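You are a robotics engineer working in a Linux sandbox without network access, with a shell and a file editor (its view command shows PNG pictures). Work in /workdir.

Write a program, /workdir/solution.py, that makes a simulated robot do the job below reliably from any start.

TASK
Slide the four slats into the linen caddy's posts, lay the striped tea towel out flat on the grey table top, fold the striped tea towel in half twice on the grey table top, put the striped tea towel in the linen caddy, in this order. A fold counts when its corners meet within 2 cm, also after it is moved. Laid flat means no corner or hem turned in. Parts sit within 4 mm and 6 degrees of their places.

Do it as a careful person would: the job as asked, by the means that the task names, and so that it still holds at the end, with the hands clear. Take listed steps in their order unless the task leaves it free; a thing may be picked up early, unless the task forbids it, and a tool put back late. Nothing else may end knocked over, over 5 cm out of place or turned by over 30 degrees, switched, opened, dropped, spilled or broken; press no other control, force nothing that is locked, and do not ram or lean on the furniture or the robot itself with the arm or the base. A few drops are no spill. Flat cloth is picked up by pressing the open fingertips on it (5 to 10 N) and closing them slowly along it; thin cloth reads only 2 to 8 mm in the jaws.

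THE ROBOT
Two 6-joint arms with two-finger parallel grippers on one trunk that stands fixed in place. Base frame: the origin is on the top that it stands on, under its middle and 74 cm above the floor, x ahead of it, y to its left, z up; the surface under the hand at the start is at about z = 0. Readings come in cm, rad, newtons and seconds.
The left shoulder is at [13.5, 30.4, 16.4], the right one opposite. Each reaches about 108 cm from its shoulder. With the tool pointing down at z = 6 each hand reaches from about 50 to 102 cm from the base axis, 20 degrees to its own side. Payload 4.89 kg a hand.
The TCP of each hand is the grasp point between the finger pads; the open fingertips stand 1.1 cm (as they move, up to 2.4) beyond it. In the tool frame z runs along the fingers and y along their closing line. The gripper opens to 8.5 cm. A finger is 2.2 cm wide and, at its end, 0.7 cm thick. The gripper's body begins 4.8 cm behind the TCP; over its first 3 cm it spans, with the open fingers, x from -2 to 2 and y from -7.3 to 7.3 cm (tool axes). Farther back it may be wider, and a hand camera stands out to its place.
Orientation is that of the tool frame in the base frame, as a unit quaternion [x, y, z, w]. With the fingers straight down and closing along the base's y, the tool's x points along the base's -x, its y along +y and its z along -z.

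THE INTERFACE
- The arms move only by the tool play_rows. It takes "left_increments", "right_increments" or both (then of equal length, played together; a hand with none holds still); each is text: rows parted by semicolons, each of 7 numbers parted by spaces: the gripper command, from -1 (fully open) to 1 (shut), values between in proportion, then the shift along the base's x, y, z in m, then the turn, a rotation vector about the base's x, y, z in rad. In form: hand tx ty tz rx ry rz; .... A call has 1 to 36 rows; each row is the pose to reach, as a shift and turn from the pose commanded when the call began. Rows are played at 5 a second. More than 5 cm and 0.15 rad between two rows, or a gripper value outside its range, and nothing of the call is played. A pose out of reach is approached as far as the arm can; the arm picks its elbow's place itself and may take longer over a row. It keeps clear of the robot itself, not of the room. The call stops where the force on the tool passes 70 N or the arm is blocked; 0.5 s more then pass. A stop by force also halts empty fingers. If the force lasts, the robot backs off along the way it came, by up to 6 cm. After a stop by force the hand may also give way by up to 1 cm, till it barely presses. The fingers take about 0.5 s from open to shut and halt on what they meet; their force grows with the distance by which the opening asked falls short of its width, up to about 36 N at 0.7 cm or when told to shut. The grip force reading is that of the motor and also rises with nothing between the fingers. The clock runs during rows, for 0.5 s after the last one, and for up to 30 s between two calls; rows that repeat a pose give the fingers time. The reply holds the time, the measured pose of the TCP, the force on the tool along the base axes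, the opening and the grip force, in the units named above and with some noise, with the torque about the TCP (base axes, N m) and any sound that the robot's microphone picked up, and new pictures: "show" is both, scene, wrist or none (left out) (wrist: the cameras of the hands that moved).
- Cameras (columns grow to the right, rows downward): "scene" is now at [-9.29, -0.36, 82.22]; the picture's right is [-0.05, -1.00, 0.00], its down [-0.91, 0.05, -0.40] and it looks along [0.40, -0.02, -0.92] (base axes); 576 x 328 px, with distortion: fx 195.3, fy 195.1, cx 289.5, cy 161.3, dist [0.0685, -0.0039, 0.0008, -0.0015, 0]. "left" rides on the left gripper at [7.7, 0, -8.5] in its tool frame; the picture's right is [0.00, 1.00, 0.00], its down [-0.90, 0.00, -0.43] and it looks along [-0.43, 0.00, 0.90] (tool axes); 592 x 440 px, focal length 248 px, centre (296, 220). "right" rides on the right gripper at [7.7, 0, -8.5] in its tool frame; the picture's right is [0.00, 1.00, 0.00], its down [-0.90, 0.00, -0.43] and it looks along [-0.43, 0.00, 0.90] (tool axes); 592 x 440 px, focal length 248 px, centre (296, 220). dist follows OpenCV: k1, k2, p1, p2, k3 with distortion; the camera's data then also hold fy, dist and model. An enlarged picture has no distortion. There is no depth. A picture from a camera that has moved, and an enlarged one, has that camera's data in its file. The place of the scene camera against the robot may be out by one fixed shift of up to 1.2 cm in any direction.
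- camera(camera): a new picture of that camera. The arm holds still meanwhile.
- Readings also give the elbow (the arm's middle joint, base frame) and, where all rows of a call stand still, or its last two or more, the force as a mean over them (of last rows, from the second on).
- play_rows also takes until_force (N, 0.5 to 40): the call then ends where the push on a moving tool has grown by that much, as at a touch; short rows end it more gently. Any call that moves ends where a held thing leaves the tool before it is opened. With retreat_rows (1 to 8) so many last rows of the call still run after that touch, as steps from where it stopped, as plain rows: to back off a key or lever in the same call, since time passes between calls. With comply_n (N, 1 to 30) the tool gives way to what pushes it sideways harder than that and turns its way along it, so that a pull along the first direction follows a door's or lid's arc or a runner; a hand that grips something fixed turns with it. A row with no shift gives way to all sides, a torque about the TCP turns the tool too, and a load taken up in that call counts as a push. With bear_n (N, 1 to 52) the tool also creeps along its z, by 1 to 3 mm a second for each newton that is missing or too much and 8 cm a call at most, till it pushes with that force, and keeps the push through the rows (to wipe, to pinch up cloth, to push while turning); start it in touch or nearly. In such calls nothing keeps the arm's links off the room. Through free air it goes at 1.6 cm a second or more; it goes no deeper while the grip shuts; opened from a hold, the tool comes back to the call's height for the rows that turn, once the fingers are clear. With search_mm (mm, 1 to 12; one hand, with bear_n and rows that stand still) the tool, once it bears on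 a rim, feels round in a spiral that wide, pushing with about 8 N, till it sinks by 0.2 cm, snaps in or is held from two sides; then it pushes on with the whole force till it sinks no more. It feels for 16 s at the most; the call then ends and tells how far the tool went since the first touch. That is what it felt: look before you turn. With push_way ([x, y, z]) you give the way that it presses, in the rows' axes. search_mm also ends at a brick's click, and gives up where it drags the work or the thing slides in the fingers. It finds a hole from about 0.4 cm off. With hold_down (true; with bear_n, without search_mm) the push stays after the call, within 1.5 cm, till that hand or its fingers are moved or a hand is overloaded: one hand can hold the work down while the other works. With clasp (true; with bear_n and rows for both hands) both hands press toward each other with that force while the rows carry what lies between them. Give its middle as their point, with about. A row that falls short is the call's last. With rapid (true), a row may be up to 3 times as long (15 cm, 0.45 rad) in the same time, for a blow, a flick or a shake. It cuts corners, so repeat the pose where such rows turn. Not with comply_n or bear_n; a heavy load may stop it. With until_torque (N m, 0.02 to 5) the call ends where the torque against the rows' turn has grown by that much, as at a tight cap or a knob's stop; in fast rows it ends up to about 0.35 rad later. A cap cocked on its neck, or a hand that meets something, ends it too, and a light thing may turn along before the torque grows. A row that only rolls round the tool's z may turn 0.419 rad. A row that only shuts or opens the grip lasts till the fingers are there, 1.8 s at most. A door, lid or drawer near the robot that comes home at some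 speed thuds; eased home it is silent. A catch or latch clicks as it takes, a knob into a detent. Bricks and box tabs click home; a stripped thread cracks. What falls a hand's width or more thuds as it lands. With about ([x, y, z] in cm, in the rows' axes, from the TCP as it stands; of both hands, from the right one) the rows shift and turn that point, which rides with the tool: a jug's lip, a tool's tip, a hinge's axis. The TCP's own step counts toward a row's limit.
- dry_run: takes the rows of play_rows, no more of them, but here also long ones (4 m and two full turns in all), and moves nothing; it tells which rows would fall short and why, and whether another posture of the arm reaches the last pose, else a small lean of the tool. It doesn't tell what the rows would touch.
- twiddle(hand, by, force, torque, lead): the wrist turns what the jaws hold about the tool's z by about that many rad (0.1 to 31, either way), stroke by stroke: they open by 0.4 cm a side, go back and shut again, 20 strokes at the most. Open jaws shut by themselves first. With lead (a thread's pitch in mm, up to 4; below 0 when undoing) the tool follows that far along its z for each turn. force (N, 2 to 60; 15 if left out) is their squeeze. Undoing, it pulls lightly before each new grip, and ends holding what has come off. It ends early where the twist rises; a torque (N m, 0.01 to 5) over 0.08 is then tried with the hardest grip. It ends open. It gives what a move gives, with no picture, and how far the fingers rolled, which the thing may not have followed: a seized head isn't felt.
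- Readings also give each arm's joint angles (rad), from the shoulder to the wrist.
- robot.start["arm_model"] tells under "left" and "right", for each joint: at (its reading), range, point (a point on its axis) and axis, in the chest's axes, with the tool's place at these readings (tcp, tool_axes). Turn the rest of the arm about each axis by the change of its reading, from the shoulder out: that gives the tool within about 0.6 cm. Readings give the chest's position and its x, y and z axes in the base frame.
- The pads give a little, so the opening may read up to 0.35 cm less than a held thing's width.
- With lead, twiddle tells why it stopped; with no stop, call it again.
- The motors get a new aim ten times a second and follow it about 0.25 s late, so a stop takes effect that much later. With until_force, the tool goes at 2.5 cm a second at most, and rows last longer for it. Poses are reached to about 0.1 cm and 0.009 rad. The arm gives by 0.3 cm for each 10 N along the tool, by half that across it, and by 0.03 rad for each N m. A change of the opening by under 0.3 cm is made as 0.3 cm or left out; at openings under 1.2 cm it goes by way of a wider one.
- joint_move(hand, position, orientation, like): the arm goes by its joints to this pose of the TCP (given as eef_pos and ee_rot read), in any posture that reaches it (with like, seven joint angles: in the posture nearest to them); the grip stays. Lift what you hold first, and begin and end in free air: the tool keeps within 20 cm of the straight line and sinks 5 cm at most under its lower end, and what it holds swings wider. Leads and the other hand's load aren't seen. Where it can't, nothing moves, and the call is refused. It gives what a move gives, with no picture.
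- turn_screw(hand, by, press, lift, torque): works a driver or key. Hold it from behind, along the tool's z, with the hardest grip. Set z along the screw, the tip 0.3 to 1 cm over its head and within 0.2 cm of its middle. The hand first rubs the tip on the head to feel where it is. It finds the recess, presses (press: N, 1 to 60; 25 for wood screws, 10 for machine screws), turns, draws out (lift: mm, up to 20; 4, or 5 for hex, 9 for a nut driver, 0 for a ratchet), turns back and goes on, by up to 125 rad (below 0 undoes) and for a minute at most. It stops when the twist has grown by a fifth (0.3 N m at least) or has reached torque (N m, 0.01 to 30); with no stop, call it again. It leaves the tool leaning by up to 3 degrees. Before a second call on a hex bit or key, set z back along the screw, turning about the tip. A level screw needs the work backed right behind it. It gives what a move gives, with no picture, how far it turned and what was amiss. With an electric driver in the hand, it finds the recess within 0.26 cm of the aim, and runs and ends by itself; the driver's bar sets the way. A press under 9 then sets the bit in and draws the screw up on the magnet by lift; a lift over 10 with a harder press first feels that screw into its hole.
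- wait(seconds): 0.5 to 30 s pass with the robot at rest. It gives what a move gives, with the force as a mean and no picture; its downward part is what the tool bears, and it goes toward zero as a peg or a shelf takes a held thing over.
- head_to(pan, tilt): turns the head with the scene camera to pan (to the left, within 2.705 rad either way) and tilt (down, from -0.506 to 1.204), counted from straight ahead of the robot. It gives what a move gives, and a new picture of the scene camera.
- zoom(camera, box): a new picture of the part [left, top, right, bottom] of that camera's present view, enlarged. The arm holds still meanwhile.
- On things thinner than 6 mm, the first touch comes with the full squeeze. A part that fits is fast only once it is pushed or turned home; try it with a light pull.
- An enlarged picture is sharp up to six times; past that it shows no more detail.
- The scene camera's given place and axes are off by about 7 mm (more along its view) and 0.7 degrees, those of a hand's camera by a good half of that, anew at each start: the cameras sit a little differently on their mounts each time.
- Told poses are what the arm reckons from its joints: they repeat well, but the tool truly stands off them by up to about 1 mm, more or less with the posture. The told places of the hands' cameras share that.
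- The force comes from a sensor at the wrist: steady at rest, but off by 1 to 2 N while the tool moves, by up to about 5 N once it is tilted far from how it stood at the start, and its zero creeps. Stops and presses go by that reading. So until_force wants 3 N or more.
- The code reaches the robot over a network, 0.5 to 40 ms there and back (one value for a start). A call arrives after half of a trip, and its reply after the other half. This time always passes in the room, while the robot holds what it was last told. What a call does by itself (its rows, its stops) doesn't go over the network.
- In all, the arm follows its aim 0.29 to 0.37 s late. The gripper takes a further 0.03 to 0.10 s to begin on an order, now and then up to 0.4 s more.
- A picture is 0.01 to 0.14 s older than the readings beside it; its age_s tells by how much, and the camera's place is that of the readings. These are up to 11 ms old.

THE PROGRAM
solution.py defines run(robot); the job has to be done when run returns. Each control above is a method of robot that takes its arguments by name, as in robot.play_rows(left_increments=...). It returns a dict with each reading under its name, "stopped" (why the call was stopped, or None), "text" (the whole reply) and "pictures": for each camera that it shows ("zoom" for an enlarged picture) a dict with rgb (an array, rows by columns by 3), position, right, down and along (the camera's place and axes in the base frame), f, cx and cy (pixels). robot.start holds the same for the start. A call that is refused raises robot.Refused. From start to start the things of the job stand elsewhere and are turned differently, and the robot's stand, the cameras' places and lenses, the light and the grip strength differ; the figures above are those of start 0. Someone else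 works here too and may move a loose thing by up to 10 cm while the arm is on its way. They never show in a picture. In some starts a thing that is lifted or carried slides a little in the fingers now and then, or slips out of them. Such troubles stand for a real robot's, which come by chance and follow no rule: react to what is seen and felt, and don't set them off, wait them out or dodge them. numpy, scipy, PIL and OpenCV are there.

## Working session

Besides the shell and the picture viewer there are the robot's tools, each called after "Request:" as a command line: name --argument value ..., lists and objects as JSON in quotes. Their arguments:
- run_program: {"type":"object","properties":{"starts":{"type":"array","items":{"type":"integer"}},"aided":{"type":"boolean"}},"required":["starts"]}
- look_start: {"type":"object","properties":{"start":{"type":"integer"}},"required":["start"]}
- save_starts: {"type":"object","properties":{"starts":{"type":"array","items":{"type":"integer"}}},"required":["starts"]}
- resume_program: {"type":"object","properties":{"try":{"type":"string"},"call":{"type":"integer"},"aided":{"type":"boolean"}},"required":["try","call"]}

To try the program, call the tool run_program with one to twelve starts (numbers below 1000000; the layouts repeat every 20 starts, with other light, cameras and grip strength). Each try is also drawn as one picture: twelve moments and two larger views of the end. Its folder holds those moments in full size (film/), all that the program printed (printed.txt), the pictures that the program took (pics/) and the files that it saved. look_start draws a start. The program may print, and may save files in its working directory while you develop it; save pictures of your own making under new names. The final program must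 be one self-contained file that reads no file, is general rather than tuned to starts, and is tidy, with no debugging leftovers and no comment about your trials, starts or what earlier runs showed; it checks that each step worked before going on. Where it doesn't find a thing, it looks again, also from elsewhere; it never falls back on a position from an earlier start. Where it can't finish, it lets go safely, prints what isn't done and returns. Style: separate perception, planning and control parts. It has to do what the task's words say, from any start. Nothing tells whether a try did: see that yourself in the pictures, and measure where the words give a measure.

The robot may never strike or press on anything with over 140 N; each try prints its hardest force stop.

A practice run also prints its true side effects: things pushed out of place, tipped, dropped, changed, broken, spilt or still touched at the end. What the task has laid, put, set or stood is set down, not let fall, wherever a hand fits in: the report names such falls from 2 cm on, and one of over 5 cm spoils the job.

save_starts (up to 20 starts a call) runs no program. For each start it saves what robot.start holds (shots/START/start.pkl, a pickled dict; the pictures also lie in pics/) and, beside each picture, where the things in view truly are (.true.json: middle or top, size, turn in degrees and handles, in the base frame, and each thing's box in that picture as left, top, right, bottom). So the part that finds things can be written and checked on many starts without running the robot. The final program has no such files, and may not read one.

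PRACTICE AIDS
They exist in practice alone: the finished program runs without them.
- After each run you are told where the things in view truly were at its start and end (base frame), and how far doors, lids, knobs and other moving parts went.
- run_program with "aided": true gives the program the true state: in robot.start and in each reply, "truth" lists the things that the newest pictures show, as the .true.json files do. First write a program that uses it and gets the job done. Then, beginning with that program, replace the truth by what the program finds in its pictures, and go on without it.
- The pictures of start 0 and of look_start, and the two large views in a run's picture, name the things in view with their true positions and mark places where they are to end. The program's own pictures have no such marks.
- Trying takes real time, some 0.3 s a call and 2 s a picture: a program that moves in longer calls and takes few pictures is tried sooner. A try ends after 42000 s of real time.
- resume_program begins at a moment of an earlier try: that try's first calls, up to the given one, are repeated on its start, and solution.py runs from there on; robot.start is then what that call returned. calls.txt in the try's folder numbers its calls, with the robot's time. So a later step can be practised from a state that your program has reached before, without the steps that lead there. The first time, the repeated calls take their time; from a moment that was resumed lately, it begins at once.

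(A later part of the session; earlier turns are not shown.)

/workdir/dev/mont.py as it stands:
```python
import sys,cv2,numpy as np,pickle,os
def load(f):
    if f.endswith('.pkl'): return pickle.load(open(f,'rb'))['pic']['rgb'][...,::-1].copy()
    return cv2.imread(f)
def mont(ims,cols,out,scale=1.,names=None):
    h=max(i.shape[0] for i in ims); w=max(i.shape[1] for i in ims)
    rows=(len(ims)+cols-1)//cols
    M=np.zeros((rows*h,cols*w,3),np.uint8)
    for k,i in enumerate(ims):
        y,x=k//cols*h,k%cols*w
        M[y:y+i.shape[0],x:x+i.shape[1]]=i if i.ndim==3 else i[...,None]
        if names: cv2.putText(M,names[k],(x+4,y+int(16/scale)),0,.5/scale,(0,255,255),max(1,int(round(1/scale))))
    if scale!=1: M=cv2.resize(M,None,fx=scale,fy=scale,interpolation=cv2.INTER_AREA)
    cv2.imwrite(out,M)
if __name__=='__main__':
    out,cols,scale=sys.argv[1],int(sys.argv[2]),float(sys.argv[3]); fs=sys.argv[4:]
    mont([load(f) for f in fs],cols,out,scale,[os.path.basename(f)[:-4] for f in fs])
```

Request:
run_program --starts '[0,2,3,4,5,7,9,13]' --aided true

```text
start 0: the program ran to its end; ended at 27 s after 21 calls; force stops 0; side effects: none; picture: runs/009_start0/film.png
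truly, at the start (base frame, cm): linen caddy middle [49.2, 16.6, 3.2], turned 97.0 degrees; long green slat middle [45.5, 32.9, 3.3], turned 180.0 degrees; short green slat middle [45.5, 36.3, 3.3], turned 180.0 degrees; short green slat middle [45.5, 39.7, 3.3], turned 180.0 degrees; long green slat middle [45.5, 43.1, 3.3], turned 180.0 degrees; striped tea towel middle [44.3, -17.4, 2.1], its own corners [[32.4, -19.8, 0.1], [35.9, -10.3, 0.1], [41.0, -10.1, 0.1], [53.1, -24.0, 0.1]], 21% lying open; grey table top top [27.0, -1.0, 0.0], turned 90.0 degrees; linen caddy top [49.2, 16.6, 0.8], turned 97.0 degrees; slat rack middle [45.5, 38.0, 1.1], turned 90.0 degrees
truly, at the end (base frame, cm): linen caddy middle [49.2, 16.6, 3.2], turned 97.0 degrees; long green slat middle [45.5, 32.9, 3.3], turned 180.0 degrees; short green slat middle [45.5, 36.3, 3.3], turned 180.0 degrees; short green slat middle [45.5, 39.7, 3.3], turned 180.0 degrees; long green slat middle [45.5, 43.1, 3.3], turned 180.0 degrees; striped tea towel middle [44.3, -17.4, 2.1], its own corners [[32.4, -19.8, 0.1], [35.9, -10.3, 0.1], [41.0, -10.1, 0.1], [53.1, -24.0, 0.1]], 21% lying open; grey table top top [27.0, -1.0, 0.0], turned 90.0 degrees; linen caddy top [49.2, 16.6, 0.8], turned 97.0 degrees; slat rack middle [45.5, 38.0, 1.1], turned 90.0 degrees
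T0 1798724815.099953
t=3.0 left cmd [58. 30. 36.] is [57.95, 30.09, 36.02] F [-0.3, -0.6, -0.5] op 8.53 0.0
t=3.0 right cmd [ 58. -12.  36.] is [58.02, -11.97, 36.02] F [-0.6, 0.2, -0.2] op 8.53 0.1
t=4.7 left cmd [50.62 16.6  36.23] is [50.58, 16.7, 36.23] F [-0.6, -0.1, -0.1] op 8.53 0.0
t=4.7 right cmd [ 50.26 -29.4   38.61] is [50.23, -29.41, 38.64] F [0.1, 0.0, -0.3] op 8.53 0.1
t=8.7 left cmd [49.2  20.67 32.06] is [49.16, 20.69, 32.05] F [-0.8, -1.1, -1.3] op 8.53 0.0
t=11.0 left cmd [53.33 18.99 33.93] is [53.29, 18.95, 33.9] F [-0.9, 0.1, 0.0] op 8.53 0.1
t=13.2 left cmd [45.5  31.81 15.61] is [45.46, 31.82, 15.63] F [-0.2, 0.4, 0.1] op 8.53 0.1
t=16.3 left cmd [51.55 38.   29.61] is [51.48, 38.02, 29.6] F [-0.9, -0.1, -0.6] op 8.53 0.1
t=19.4 left cmd [45. 42. 25.] is [44.99, 41.96, 25.03] F [-0.8, 0.0, -0.9] op 8.53 0.1
t=19.4 right cmd [50.62 16.6  36.23] is [50.6, 16.61, 36.23] F [-0.4, -0.5, -0.1] op 8.53 0.0
t=23.7 right cmd [52.85 13.53 33.93] is [52.87, 13.55, 33.97] F [-0.7, -0.1, -0.7] op 8.53 0.1
t=26.6 right cmd [38.38 -2.14 33.74] is [38.42, -2.14, 33.77] F [-3.3, 1.1, -0.1] op 8.53 0.1
T1 1798724839.9021845

start 2: the program ran to its end; ended at 25 s after 21 calls; force stops 0; side effects: none; picture: runs/009_start2/film.png
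truly, at the start (base frame, cm): linen caddy middle [46.8, 7.6, 3.2], turned 90.0 degrees; long green slat middle [46.1, 24.2, 3.3], turned 174.0 degrees; short green slat middle [46.5, 27.6, 3.3], turned 174.0 degrees; short green slat middle [46.9, 30.9, 3.3], turned 174.0 degrees; long green slat middle [47.2, 34.3, 3.3], turned 174.0 degrees; striped tea towel middle [44.3, -27.4, 2.1], its own corners [[32.4, -29.8, 0.1], [35.9, -20.3, 0.1], [41.0, -20.1, 0.1], [53.1, -34.0, 0.1]], 21% lying open; grey table top top [27.0, -11.0, 0.0], turned 90.0 degrees; linen caddy top [46.8, 7.6, 0.8], turned 90.0 degrees; slat rack middle [46.7, 29.3, 1.1], turned 84.0 degrees
truly, at the end (base frame, cm): linen caddy middle [46.8, 7.6, 3.2], turned 90.0 degrees; long green slat middle [46.1, 24.2, 3.3], turned 174.0 degrees; short green slat middle [46.5, 27.6, 3.3], turned 174.0 degrees; short green slat middle [46.9, 30.9, 3.3], turned 174.0 degrees; long green slat middle [47.2, 34.3, 3.3], turned 174.0 degrees; striped tea towel middle [44.3, -27.4, 2.1], its own corners [[32.4, -29.8, 0.1], [35.9, -20.3, 0.1], [41.0, -20.1, 0.1], [53.1, -34.0, 0.1]], 21% lying open; grey table top top [27.0, -11.0, 0.0], turned 90.0 degrees; linen caddy top [46.8, 7.6, 0.8], turned 90.0 degrees; slat rack middle [46.7, 29.3, 1.1], turned 84.0 degrees
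T0 1798724812.4716196
t=1.5 left cmd [58. 30. 36.] is [57.95, 29.99, 36.0] F [1.0, 0.3, 0.0] op 8.5 0.0
t=1.5 right cmd [ 58. -12.  36.] is [57.94, -11.98, 36.0] F [-0.5, -0.1, -0.2] op 8.5 0.0
t=3.9 left cmd [48.22  7.6  36.23] is [48.23, 7.63, 36.25] F [0.7, 0.4, 0.6] op 8.5 0.1
t=3.9 right cmd [ 50.26 -39.4   38.61] is [50.24, -39.38, 38.64] F [0.0, 1.1, -0.1] op 8.5 0.0
t=7.1 left cmd [46.8  11.67 32.06] is [46.79, 11.71, 32.07] F [0.6, -0.7, 0.7] op 8.5 0.0
t=9.4 left cmd [50.93  9.99 33.93] is [50.94, 10.06, 33.93] F [0.6, -0.1, 0.5] op 8.5 0.1
t=11.8 left cmd [46.7  23.11 15.61] is [46.7, 23.15, 15.61] F [0.4, 0.4, 0.0] op 8.5 0.0
t=15.1 left cmd [52.75 29.3  29.61] is [52.73, 29.34, 29.55] F [0.7, 0.0, -0.1] op 8.5 0.0
t=18.2 left cmd [45. 42. 25.] is [45.0, 42.01, 25.0] F [0.6, -0.2, 0.6] op 8.5 0.0
t=18.2 right cmd [48.22  7.6  36.23] is [48.18, 7.69, 36.25] F [-0.2, -0.3, 0.0] op 8.5 0.0
t=22.5 right cmd [50.45  4.53 33.93] is [50.52, 4.57, 33.95] F [0.2, 1.3, -0.3] op 8.5 0.1
t=25.5 right cmd [ 35.98 -11.14  33.74] is [35.98, -11.09, 33.73] F [1.1, -1.9, -0.4] op 8.5 0.1
T1 1798724836.7461946

start 3: the program ran to its end; ended at 25 s after 21 calls; force stops 0; side effects: none; picture: runs/009_start3/film.png
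truly, at the start (base frame, cm): linen caddy middle [46.7, 8.1, 3.2], turned 89.0 degrees; long green slat middle [48.4, 23.8, 3.3], turned -178.0 degrees; short green slat middle [48.3, 27.2, 3.3], turned -178.0 degrees; short green slat middle [48.2, 30.6, 3.3], turned -178.0 degrees; long green slat middle [48.1, 34.0, 3.3], turned -178.0 degrees; striped tea towel middle [44.3, -27.4, 2.1], its own corners [[32.4, -29.8, 0.1], [35.9, -20.3, 0.1], [41.0, -20.1, 0.1], [53.1, -34.0, 0.1]], 21% lying open; grey table top top [27.0, -11.0, 0.0], turned 90.0 degrees; linen caddy top [46.7, 8.1, 0.8], turned 89.0 degrees; slat rack middle [48.2, 28.9, 1.1], turned 92.0 degrees
truly, at the end (base frame, cm): linen caddy middle [46.7, 8.1, 3.2], turned 89.0 degrees; long green slat middle [48.4, 23.8, 3.3], turned -178.0 degrees; short green slat middle [48.3, 27.2, 3.3], turned -178.0 degrees; short green slat middle [48.2, 30.6, 3.3], turned -178.0 degrees; long green slat middle [48.1, 34.0, 3.3], turned -178.0 degrees; striped tea towel middle [44.3, -27.4, 2.1], its own corners [[32.4, -29.8, 0.1], [35.9, -20.3, 0.1], [41.0, -20.1, 0.1], [53.1, -34.0, 0.1]], 21% lying open; grey table top top [27.0, -11.0, 0.0], turned 90.0 degrees; linen caddy top [46.7, 8.1, 0.8], turned 89.0 degrees; slat rack middle [48.2, 28.9, 1.1], turned 92.0 degrees
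T0 1798724830.5129266
t=1.2 left cmd [58. 30. 36.] is [57.99, 29.97, 35.94] F [-0.6, -0.3, 0.0] op 8.53 0.1
t=1.2 right cmd [ 58. -12.  36.] is [57.99, -11.94, 36.05] F [0.0, -0.2, -0.3] op 8.53 0.0
t=3.5 left cmd [48.12  8.1  36.23] is [48.15, 8.08, 36.24] F [-0.3, 0.3, 0.1] op 8.53 0.0
t=3.5 right cmd [ 50.26 -39.4   38.61] is [50.28, -39.38, 38.58] F [-0.3, -0.3, 0.3] op 8.53 0.0
t=6.7 left cmd [46.7  12.17 32.06] is [46.72, 12.21, 32.02] F [0.3, -1.0, 0.2] op 8.53 0.2
t=9.0 left cmd [50.83 10.49 33.93] is [50.83, 10.51, 33.9] F [0.0, -0.7, -0.1] op 8.53 0.1
t=11.2 left cmd [48.2  22.71 15.61] is [48.23, 22.79, 15.6] F [-0.8, 0.3, 0.0] op 8.53 0.1
t=14.3 left cmd [54.25 28.9  29.61] is [54.25, 28.96, 29.58] F [-0.7, -0.7, -0.2] op 8.53 0.1
t=17.5 left cmd [45. 42. 25.] is [45.03, 42.03, 24.96] F [-0.4, -0.4, -0.1] op 8.53 0.2
t=17.5 right cmd [48.12  8.1  36.23] is [48.11, 8.14, 36.19] F [-0.1, -0.6, 0.2] op 8.53 0.0
t=21.8 right cmd [50.35  5.03 33.93] is [50.35, 5.11, 33.95] F [-0.7, -0.6, 0.4] op 8.53 0.0
t=24.6 right cmd [ 35.88 -10.64  33.74] is [35.89, -10.63, 33.71] F [0.0, -0.2, -2.0] op 8.53 0.1
T1 1798724854.493342

start 4: the program ran to its end; ended at 24 s after 21 calls; force stops 0; side effects: none; picture: runs/009_start4/film.png
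truly, at the start (base frame, cm): linen caddy middle [54.1, 16.8, 3.2], turned 93.0 degrees; long green slat middle [47.8, 34.2, 3.3], turned -173.0 degrees; short green slat middle [47.4, 37.6, 3.3], turned -173.0 degrees; short green slat middle [47.0, 41.0, 3.3], turned -173.0 degrees; long green slat middle [46.6, 44.3, 3.3], turned -173.0 degrees; striped tea towel middle [49.3, -17.4, 2.1], its own corners [[37.4, -19.8, 0.1], [40.9, -10.3, 0.1], [46.0, -10.1, 0.1], [58.1, -24.0, 0.1]], 21% lying open; grey table top top [32.0, -1.0, 0.0], turned 90.0 degrees; linen caddy top [54.1, 16.8, 0.8], turned 93.0 degrees; slat rack middle [47.2, 39.3, 1.1], turned 97.0 degrees
truly, at the end (base frame, cm): linen caddy middle [54.1, 16.8, 3.2], turned 93.0 degrees; long green slat middle [47.8, 34.2, 3.3], turned -173.0 degrees; short green slat middle [47.4, 37.6, 3.3], turned -173.0 degrees; short green slat middle [47.0, 41.0, 3.3], turned -173.0 degrees; long green slat middle [46.6, 44.3, 3.3], turned -173.0 degrees; striped tea towel middle [49.3, -17.4, 2.1], its own corners [[37.4, -19.8, 0.1], [40.9, -10.3, 0.1], [46.0, -10.1, 0.1], [58.1, -24.0, 0.1]], 21% lying open; grey table top top [32.0, -1.0, 0.0], turned 90.0 degrees; linen caddy top [54.1, 16.8, 0.8], turned 93.0 degrees; slat rack middle [47.2, 39.3, 1.1], turned 97.0 degrees
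T0 1798724815.05809
t=2.0 left cmd [58. 30. 36.] is [57.96, 29.98, 35.94] F [0.1, 0.5, -0.3] op 8.53 0.0
t=2.0 right cmd [ 58. -12.  36.] is [58.0, -12.02, 36.03] F [0.0, -0.4, 0.3] op 8.53 0.1
t=3.8 left cmd [55.52 16.8  36.23] is [55.52, 16.77, 36.23] F [-0.5, 0.3, -0.3] op 8.53 0.0
t=3.8 right cmd [ 55.26 -29.4   38.61] is [55.22, -29.39, 38.66] F [0.3, -0.1, 0.2] op 8.53 0.1
t=6.8 left cmd [54.1  20.87 32.06] is [54.07, 20.92, 32.06] F [-0.1, 0.8, 0.3] op 8.53 0.1
t=9.0 left cmd [58.23 19.19 33.93] is [58.18, 19.21, 33.9] F [-0.7, 0.2, 0.3] op 8.53 0.0
t=11.3 left cmd [47.2  33.11 15.61] is [47.1, 33.13, 15.62] F [0.0, -0.6, 0.4] op 8.53 0.2
t=14.3 left cmd [53.25 39.3  29.61] is [53.21, 39.29, 29.63] F [-0.8, 0.6, 0.5] op 8.53 0.1
t=17.4 left cmd [45. 42. 25.] is [45.0, 42.01, 25.0] F [-0.5, 0.4, 0.6] op 8.53 0.0
t=17.4 right cmd [55.52 16.8  36.23] is [55.52, 16.86, 36.18] F [0.2, 0.1, -0.2] op 8.53 0.0
t=21.6 right cmd [57.75 13.73 33.93] is [57.73, 13.73, 33.83] F [1.0, 0.2, 0.1] op 8.53 0.0
t=24.5 right cmd [43.28 -1.94 33.74] is [43.26, -1.93, 33.7] F [1.7, 1.2, -2.6] op 8.53 0.0
T1 1798724838.675888

start 5: the program ran to its end; ended at 25 s after 21 calls; force stops 0; side effects: none; picture: runs/009_start5/film.png
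truly, at the start (base frame, cm): linen caddy middle [45.5, 7.5, 3.2], turned 90.0 degrees; long green slat middle [42.3, 23.8, 3.3], turned 176.0 degrees; short green slat middle [42.6, 27.2, 3.3], turned 176.0 degrees; short green slat middle [42.8, 30.6, 3.3], turned 176.0 degrees; long green slat middle [43.0, 34.0, 3.3], turned 176.0 degrees; striped tea towel middle [44.3, -27.4, 2.1], its own corners [[32.4, -29.8, 0.1], [35.9, -20.3, 0.1], [41.0, -20.1, 0.1], [53.1, -34.0, 0.1]], 21% lying open; grey table top top [27.0, -11.0, 0.0], turned 90.0 degrees; linen caddy top [45.5, 7.5, 0.8], turned 90.0 degrees; slat rack middle [42.7, 28.9, 1.1], turned 86.0 degrees
truly, at the end (base frame, cm): linen caddy middle [45.5, 7.5, 3.2], turned 90.0 degrees; long green slat middle [42.3, 23.8, 3.3], turned 176.0 degrees; short green slat middle [42.6, 27.2, 3.3], turned 176.0 degrees; short green slat middle [42.8, 30.6, 3.3], turned 176.0 degrees; long green slat middle [43.0, 34.0, 3.3], turned 176.0 degrees; striped tea towel middle [44.3, -27.4, 2.1], its own corners [[32.4, -29.8, 0.1], [35.9, -20.3, 0.1], [41.0, -20.1, 0.1], [53.1, -34.0, 0.1]], 21% lying open; grey table top top [27.0, -11.0, 0.0], turned 90.0 degrees; linen caddy top [45.5, 7.5, 0.8], turned 90.0 degrees; slat rack middle [42.7, 28.9, 1.1], turned 86.0 degrees
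T0 1798724815.0814524
t=1.7 left cmd [58. 30. 36.] is [58.04, 29.97, 36.01] F [-0.6, 0.0, 0.0] op 8.53 0.0
t=1.7 right cmd [ 58. -12.  36.] is [57.92, -12.01, 36.03] F [-0.1, -0.4, -0.1] op 8.53 0.1
t=4.1 left cmd [46.92  7.5  36.23] is [46.95, 7.47, 36.26] F [0.1, 0.1, 0.1] op 8.53 0.2
t=4.1 right cmd [ 50.26 -39.4   38.61] is [50.22, -39.39, 38.63] F [0.0, -0.5, -0.1] op 8.53 0.1
t=7.3 left cmd [45.5  11.57 32.06] is [45.56, 11.59, 32.04] F [0.1, 0.0, -0.3] op 8.53 0.0
t=9.6 left cmd [49.63  9.89 33.93] is [49.6, 9.87, 33.89] F [-0.5, 0.0, 0.2] op 8.53 0.0
t=11.8 left cmd [42.7  22.71 15.61] is [42.65, 22.74, 15.57] F [-0.3, -0.3, -0.1] op 8.53 0.1
t=14.9 left cmd [48.75 28.9  29.61] is [48.76, 28.93, 29.61] F [-0.9, -0.2, -0.1] op 8.53 0.1
t=18.2 left cmd [45. 42. 25.] is [45.01, 42.05, 24.99] F [-0.1, -0.1, -0.3] op 8.53 0.0
t=18.2 right cmd [46.92  7.5  36.23] is [46.89, 7.54, 36.23] F [-0.1, -0.9, -0.1] op 8.53 0.0
t=22.5 right cmd [49.15  4.43 33.93] is [49.15, 4.4, 33.9] F [-0.3, -0.6, -0.3] op 8.53 0.1
t=25.4 right cmd [ 34.68 -11.24  33.74] is [34.64, -11.19, 33.7] F [0.5, 1.4, 0.1] op 8.53 0.1
T1 1798724838.6729796

start 7: the program ran to its end; ended at 27 s after 21 calls; force stops 0; side effects: none; picture: runs/009_start7/film.png
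truly, at the start (base frame, cm): linen caddy middle [40.5, 7.5, 3.2], turned 90.0 degrees; long green slat middle [42.6, 23.0, 3.3], turned -178.0 degrees; short green slat middle [42.5, 26.4, 3.3], turned -178.0 degrees; short green slat middle [42.4, 29.8, 3.3], turned -178.0 degrees; long green slat middle [42.3, 33.2, 3.3], turned -178.0 degrees; striped tea towel middle [39.3, -27.4, 2.1], its own corners [[27.4, -29.8, 0.1], [30.9, -20.3, 0.1], [36.0, -20.1, 0.1], [48.1, -34.0, 0.1]], 21% lying open; grey table top top [22.0, -11.0, 0.0], turned 90.0 degrees; linen caddy top [40.5, 7.5, 0.8], turned 90.0 degrees; slat rack middle [42.4, 28.1, 1.1], turned 92.0 degrees
truly, at the end (base frame, cm): linen caddy middle [40.5, 7.5, 3.2], turned 90.0 degrees; long green slat middle [42.6, 23.0, 3.3], turned -178.0 degrees; short green slat middle [42.5, 26.4, 3.3], turned -178.0 degrees; short green slat middle [42.4, 29.8, 3.3], turned -178.0 degrees; long green slat middle [42.3, 33.2, 3.3], turned -178.0 degrees; striped tea towel middle [39.3, -27.4, 2.1], its own corners [[27.4, -29.8, 0.1], [30.9, -20.3, 0.1], [36.0, -20.1, 0.1], [48.1, -34.0, 0.1]], 21% lying open; grey table top top [22.0, -11.0, 0.0], turned 90.0 degrees; linen caddy top [40.5, 7.5, 0.8], turned 90.0 degrees; slat rack middle [42.4, 28.1, 1.1], turned 92.0 degrees
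T0 1798724814.7214293
t=1.5 left cmd [58. 30. 36.] is [57.96, 29.98, 35.94] F [0.2, 1.6, 0.4] op 8.51 0.1
t=1.5 right cmd [ 58. -12.  36.] is [57.96, -11.99, 36.03] F [-0.3, 0.6, -0.5] op 8.51 0.0
t=3.8 left cmd [41.92  7.5  36.23] is [41.88, 7.5, 36.25] F [-0.1, 1.4, 0.4] op 8.51 0.2
t=3.8 right cmd [ 45.26 -39.4   38.61] is [45.18, -39.4, 38.6] F [-0.1, 0.2, -0.6] op 8.51 0.0
t=6.9 left cmd [40.5  11.57 32.06] is [40.45, 11.61, 32.08] F [-0.1, -0.7, 0.1] op 8.51 0.0
t=9.2 left cmd [44.63  9.89 33.93] is [44.58, 9.95, 33.89] F [0.1, 0.2, 0.0] op 8.51 0.1
t=11.4 left cmd [42.4  21.91 15.61] is [42.33, 22.0, 15.65] F [0.6, 0.9, 0.8] op 8.51 0.2
t=14.5 left cmd [48.45 28.1  29.61] is [48.38, 28.14, 29.61] F [-0.1, 0.6, -0.7] op 8.51 0.0
t=18.4 left cmd [45. 42. 25.] is [44.97, 42.03, 24.96] F [0.7, 0.5, 0.5] op 8.51 0.1
t=18.4 right cmd [41.92  7.5  36.23] is [41.95, 7.41, 36.22] F [-0.4, -0.5, 0.2] op 8.51 0.0
t=23.6 right cmd [44.15  4.43 33.93] is [44.13, 4.46, 33.91] F [-1.0, 0.0, -0.6] op 8.51 0.1
t=26.5 right cmd [ 29.68 -11.24  33.74] is [29.69, -11.2, 33.68] F [0.6, 0.1, 0.1] op 8.51 0.1
T1 1798724840.5529351

start 9: the program ran to its end; ended at 27 s after 21 calls; force stops 0; side effects: none; picture: runs/009_start9/film.png
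truly, at the start (base frame, cm): linen caddy middle [40.5, 7.5, 3.2], turned 90.0 degrees; long green slat middle [38.7, 22.7, 3.3], turned -179.0 degrees; short green slat middle [38.7, 26.1, 3.3], turned -179.0 degrees; short green slat middle [38.6, 29.5, 3.3], turned -179.0 degrees; long green slat middle [38.6, 32.9, 3.3], turned -179.0 degrees; striped tea towel middle [39.3, -27.4, 2.1], its own corners [[27.4, -29.8, 0.1], [30.9, -20.3, 0.1], [36.0, -20.1, 0.1], [48.1, -34.0, 0.1]], 21% lying open; grey table top top [22.0, -11.0, 0.0], turned 90.0 degrees; linen caddy top [40.5, 7.5, 0.8], turned 90.0 degrees; slat rack middle [38.7, 27.8, 1.1], turned 91.0 degrees
truly, at the end (base frame, cm): linen caddy middle [40.5, 7.5, 3.2], turned 90.0 degrees; long green slat middle [38.7, 22.7, 3.3], turned -179.0 degrees; short green slat middle [38.7, 26.1, 3.3], turned -179.0 degrees; short green slat middle [38.6, 29.5, 3.3], turned -179.0 degrees; long green slat middle [38.6, 32.9, 3.3], turned -179.0 degrees; striped tea towel middle [39.3, -27.4, 2.1], its own corners [[27.4, -29.8, 0.1], [30.9, -20.3, 0.1], [36.0, -20.1, 0.1], [48.1, -34.0, 0.1]], 21% lying open; grey table top top [22.0, -11.0, 0.0], turned 90.0 degrees; linen caddy top [40.5, 7.5, 0.8], turned 90.0 degrees; slat rack middle [38.7, 27.8, 1.1], turned 91.0 degrees
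T0 1798724814.840171
t=1.6 left cmd [58. 30. 36.] is [57.97, 29.99, 36.02] F [-0.2, 0.2, 0.1] op 8.5 0.1
t=1.6 right cmd [ 58. -12.  36.] is [57.97, -11.95, 36.03] F [-0.6, 0.2, -0.7] op 8.5 0.1
t=3.9 left cmd [41.92  7.5  36.23] is [41.8, 7.49, 36.22] F [0.0, 0.0, 0.1] op 8.5 0.1
t=3.9 right cmd [ 45.26 -39.4   38.61] is [45.23, -39.38, 38.62] F [-0.4, 0.4, 0.1] op 8.5 0.0
t=7.0 left cmd [40.5  11.57 32.06] is [40.43, 11.63, 32.05] F [0.6, -0.4, 0.4] op 8.5 0.0
t=9.3 left cmd [44.63  9.89 33.93] is [44.6, 9.89, 33.91] F [-0.5, -0.1, 0.1] op 8.5 0.0
t=11.5 left cmd [38.7  21.61 15.61] is [38.65, 21.63, 15.58] F [-0.4, -0.7, 0.6] op 8.5 0.1
t=14.6 left cmd [44.75 27.8  29.61] is [44.71, 27.79, 29.66] F [-0.4, 0.1, -0.5] op 8.5 0.1
t=18.5 left cmd [45. 42. 25.] is [44.99, 42.01, 25.01] F [-0.2, -0.4, 0.1] op 8.5 0.1
t=18.5 right cmd [41.92  7.5  36.23] is [41.96, 7.42, 36.23] F [-0.8, -0.6, 0.1] op 8.5 0.1
t=23.7 right cmd [44.15  4.43 33.93] is [44.1, 4.44, 33.96] F [-0.7, 0.3, 1.4] op 8.5 0.0
t=26.5 right cmd [ 29.68 -11.24  33.74] is [29.68, -11.17, 33.69] F [0.5, 0.6, 0.7] op 8.5 0.1
T1 1798724840.2935011

start 13: the program ran to its end; ended at 27 s after 21 calls; force stops 0; side effects: none; picture: runs/009_start13/film.png
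truly, at the start (base frame, cm): linen caddy middle [49.4, 6.6, 3.2], turned 89.0 degrees; long green slat middle [48.6, 23.6, 3.3], turned 171.0 degrees; short green slat middle [49.1, 27.0, 3.3], turned 171.0 degrees; short green slat middle [49.6, 30.3, 3.3], turned 171.0 degrees; long green slat middle [50.2, 33.7, 3.3], turned 171.0 degrees; striped tea towel middle [44.3, -27.4, 2.1], its own corners [[32.4, -29.8, 0.1], [35.9, -20.3, 0.1], [41.0, -20.1, 0.1], [53.1, -34.0, 0.1]], 21% lying open; grey table top top [27.0, -11.0, 0.0], turned 90.0 degrees; linen caddy top [49.4, 6.6, 0.8], turned 89.0 degrees; slat rack middle [49.4, 28.7, 1.1], turned 81.0 degrees
truly, at the end (base frame, cm): linen caddy middle [49.4, 6.6, 3.2], turned 89.0 degrees; long green slat middle [48.6, 23.6, 3.3], turned 171.0 degrees; short green slat middle [49.1, 27.0, 3.3], turned 171.0 degrees; short green slat middle [49.6, 30.3, 3.3], turned 171.0 degrees; long green slat middle [50.2, 33.7, 3.3], turned 171.0 degrees; striped tea towel middle [44.3, -27.4, 2.1], its own corners [[32.4, -29.8, 0.1], [35.9, -20.3, 0.1], [41.0, -20.1, 0.1], [53.1, -34.0, 0.1]], 21% lying open; grey table top top [27.0, -11.0, 0.0], turned 90.0 degrees; linen caddy top [49.4, 6.6, 0.8], turned 89.0 degrees; slat rack middle [49.4, 28.7, 1.1], turned 81.0 degrees
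T0 1798724829.781674
t=2.3 left cmd [58. 30. 36.] is [58.02, 30.11, 36.0] F [-0.6, 1.0, 0.6] op 8.51 0.0
t=2.3 right cmd [ 58. -12.  36.] is [57.98, -11.96, 35.96] F [-0.2, 0.5, 0.0] op 8.51 0.0
t=4.6 left cmd [50.82  6.6  36.23] is [50.79, 6.75, 36.24] F [-0.3, 0.7, -0.5] op 8.51 0.0
t=4.6 right cmd [ 50.26 -39.4   38.61] is [50.21, -39.38, 38.63] F [0.6, 0.3, 0.4] op 8.51 0.1
t=8.7 left cmd [49.4  10.67 32.06] is [49.37, 10.65, 32.04] F [0.1, 0.4, 0.5] op 8.51 0.1
t=11.0 left cmd [53.53  8.99 33.93] is [53.46, 8.98, 33.89] F [-0.7, 0.8, -0.1] op 8.51 0.1
t=13.3 left cmd [49.4  22.51 15.61] is [49.38, 22.54, 15.64] F [-0.3, 0.2, -0.1] op 8.51 0.1
t=16.4 left cmd [55.45 28.7  29.61] is [55.44, 28.76, 29.65] F [0.1, 0.3, -0.1] op 8.51 0.0
t=19.5 left cmd [45. 42. 25.] is [44.98, 42.05, 24.98] F [-0.1, 1.6, 0.3] op 8.51 0.1
t=19.5 right cmd [50.82  6.6  36.23] is [50.8, 6.62, 36.18] F [0.3, 0.1, -0.6] op 8.51 0.0
t=23.8 right cmd [53.05  3.53 33.93] is [53.05, 3.56, 33.91] F [0.3, -0.1, 0.0] op 8.51 0.0
t=26.7 right cmd [ 38.58 -12.14  33.74] is [38.56, -12.14, 33.76] F [0.1, -1.9, 0.7] op 8.51 0.0
T1 1798724855.4043746
```

```bash
cd /workdir; python3 dev/mont.py v/a.png 4 .7 runs/009_start5/snap_{scene0,scene1,L0,L1,L2,K0,K1,R0,R1,R2,W0,W1}.pkl
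```

```text
(no output)
```

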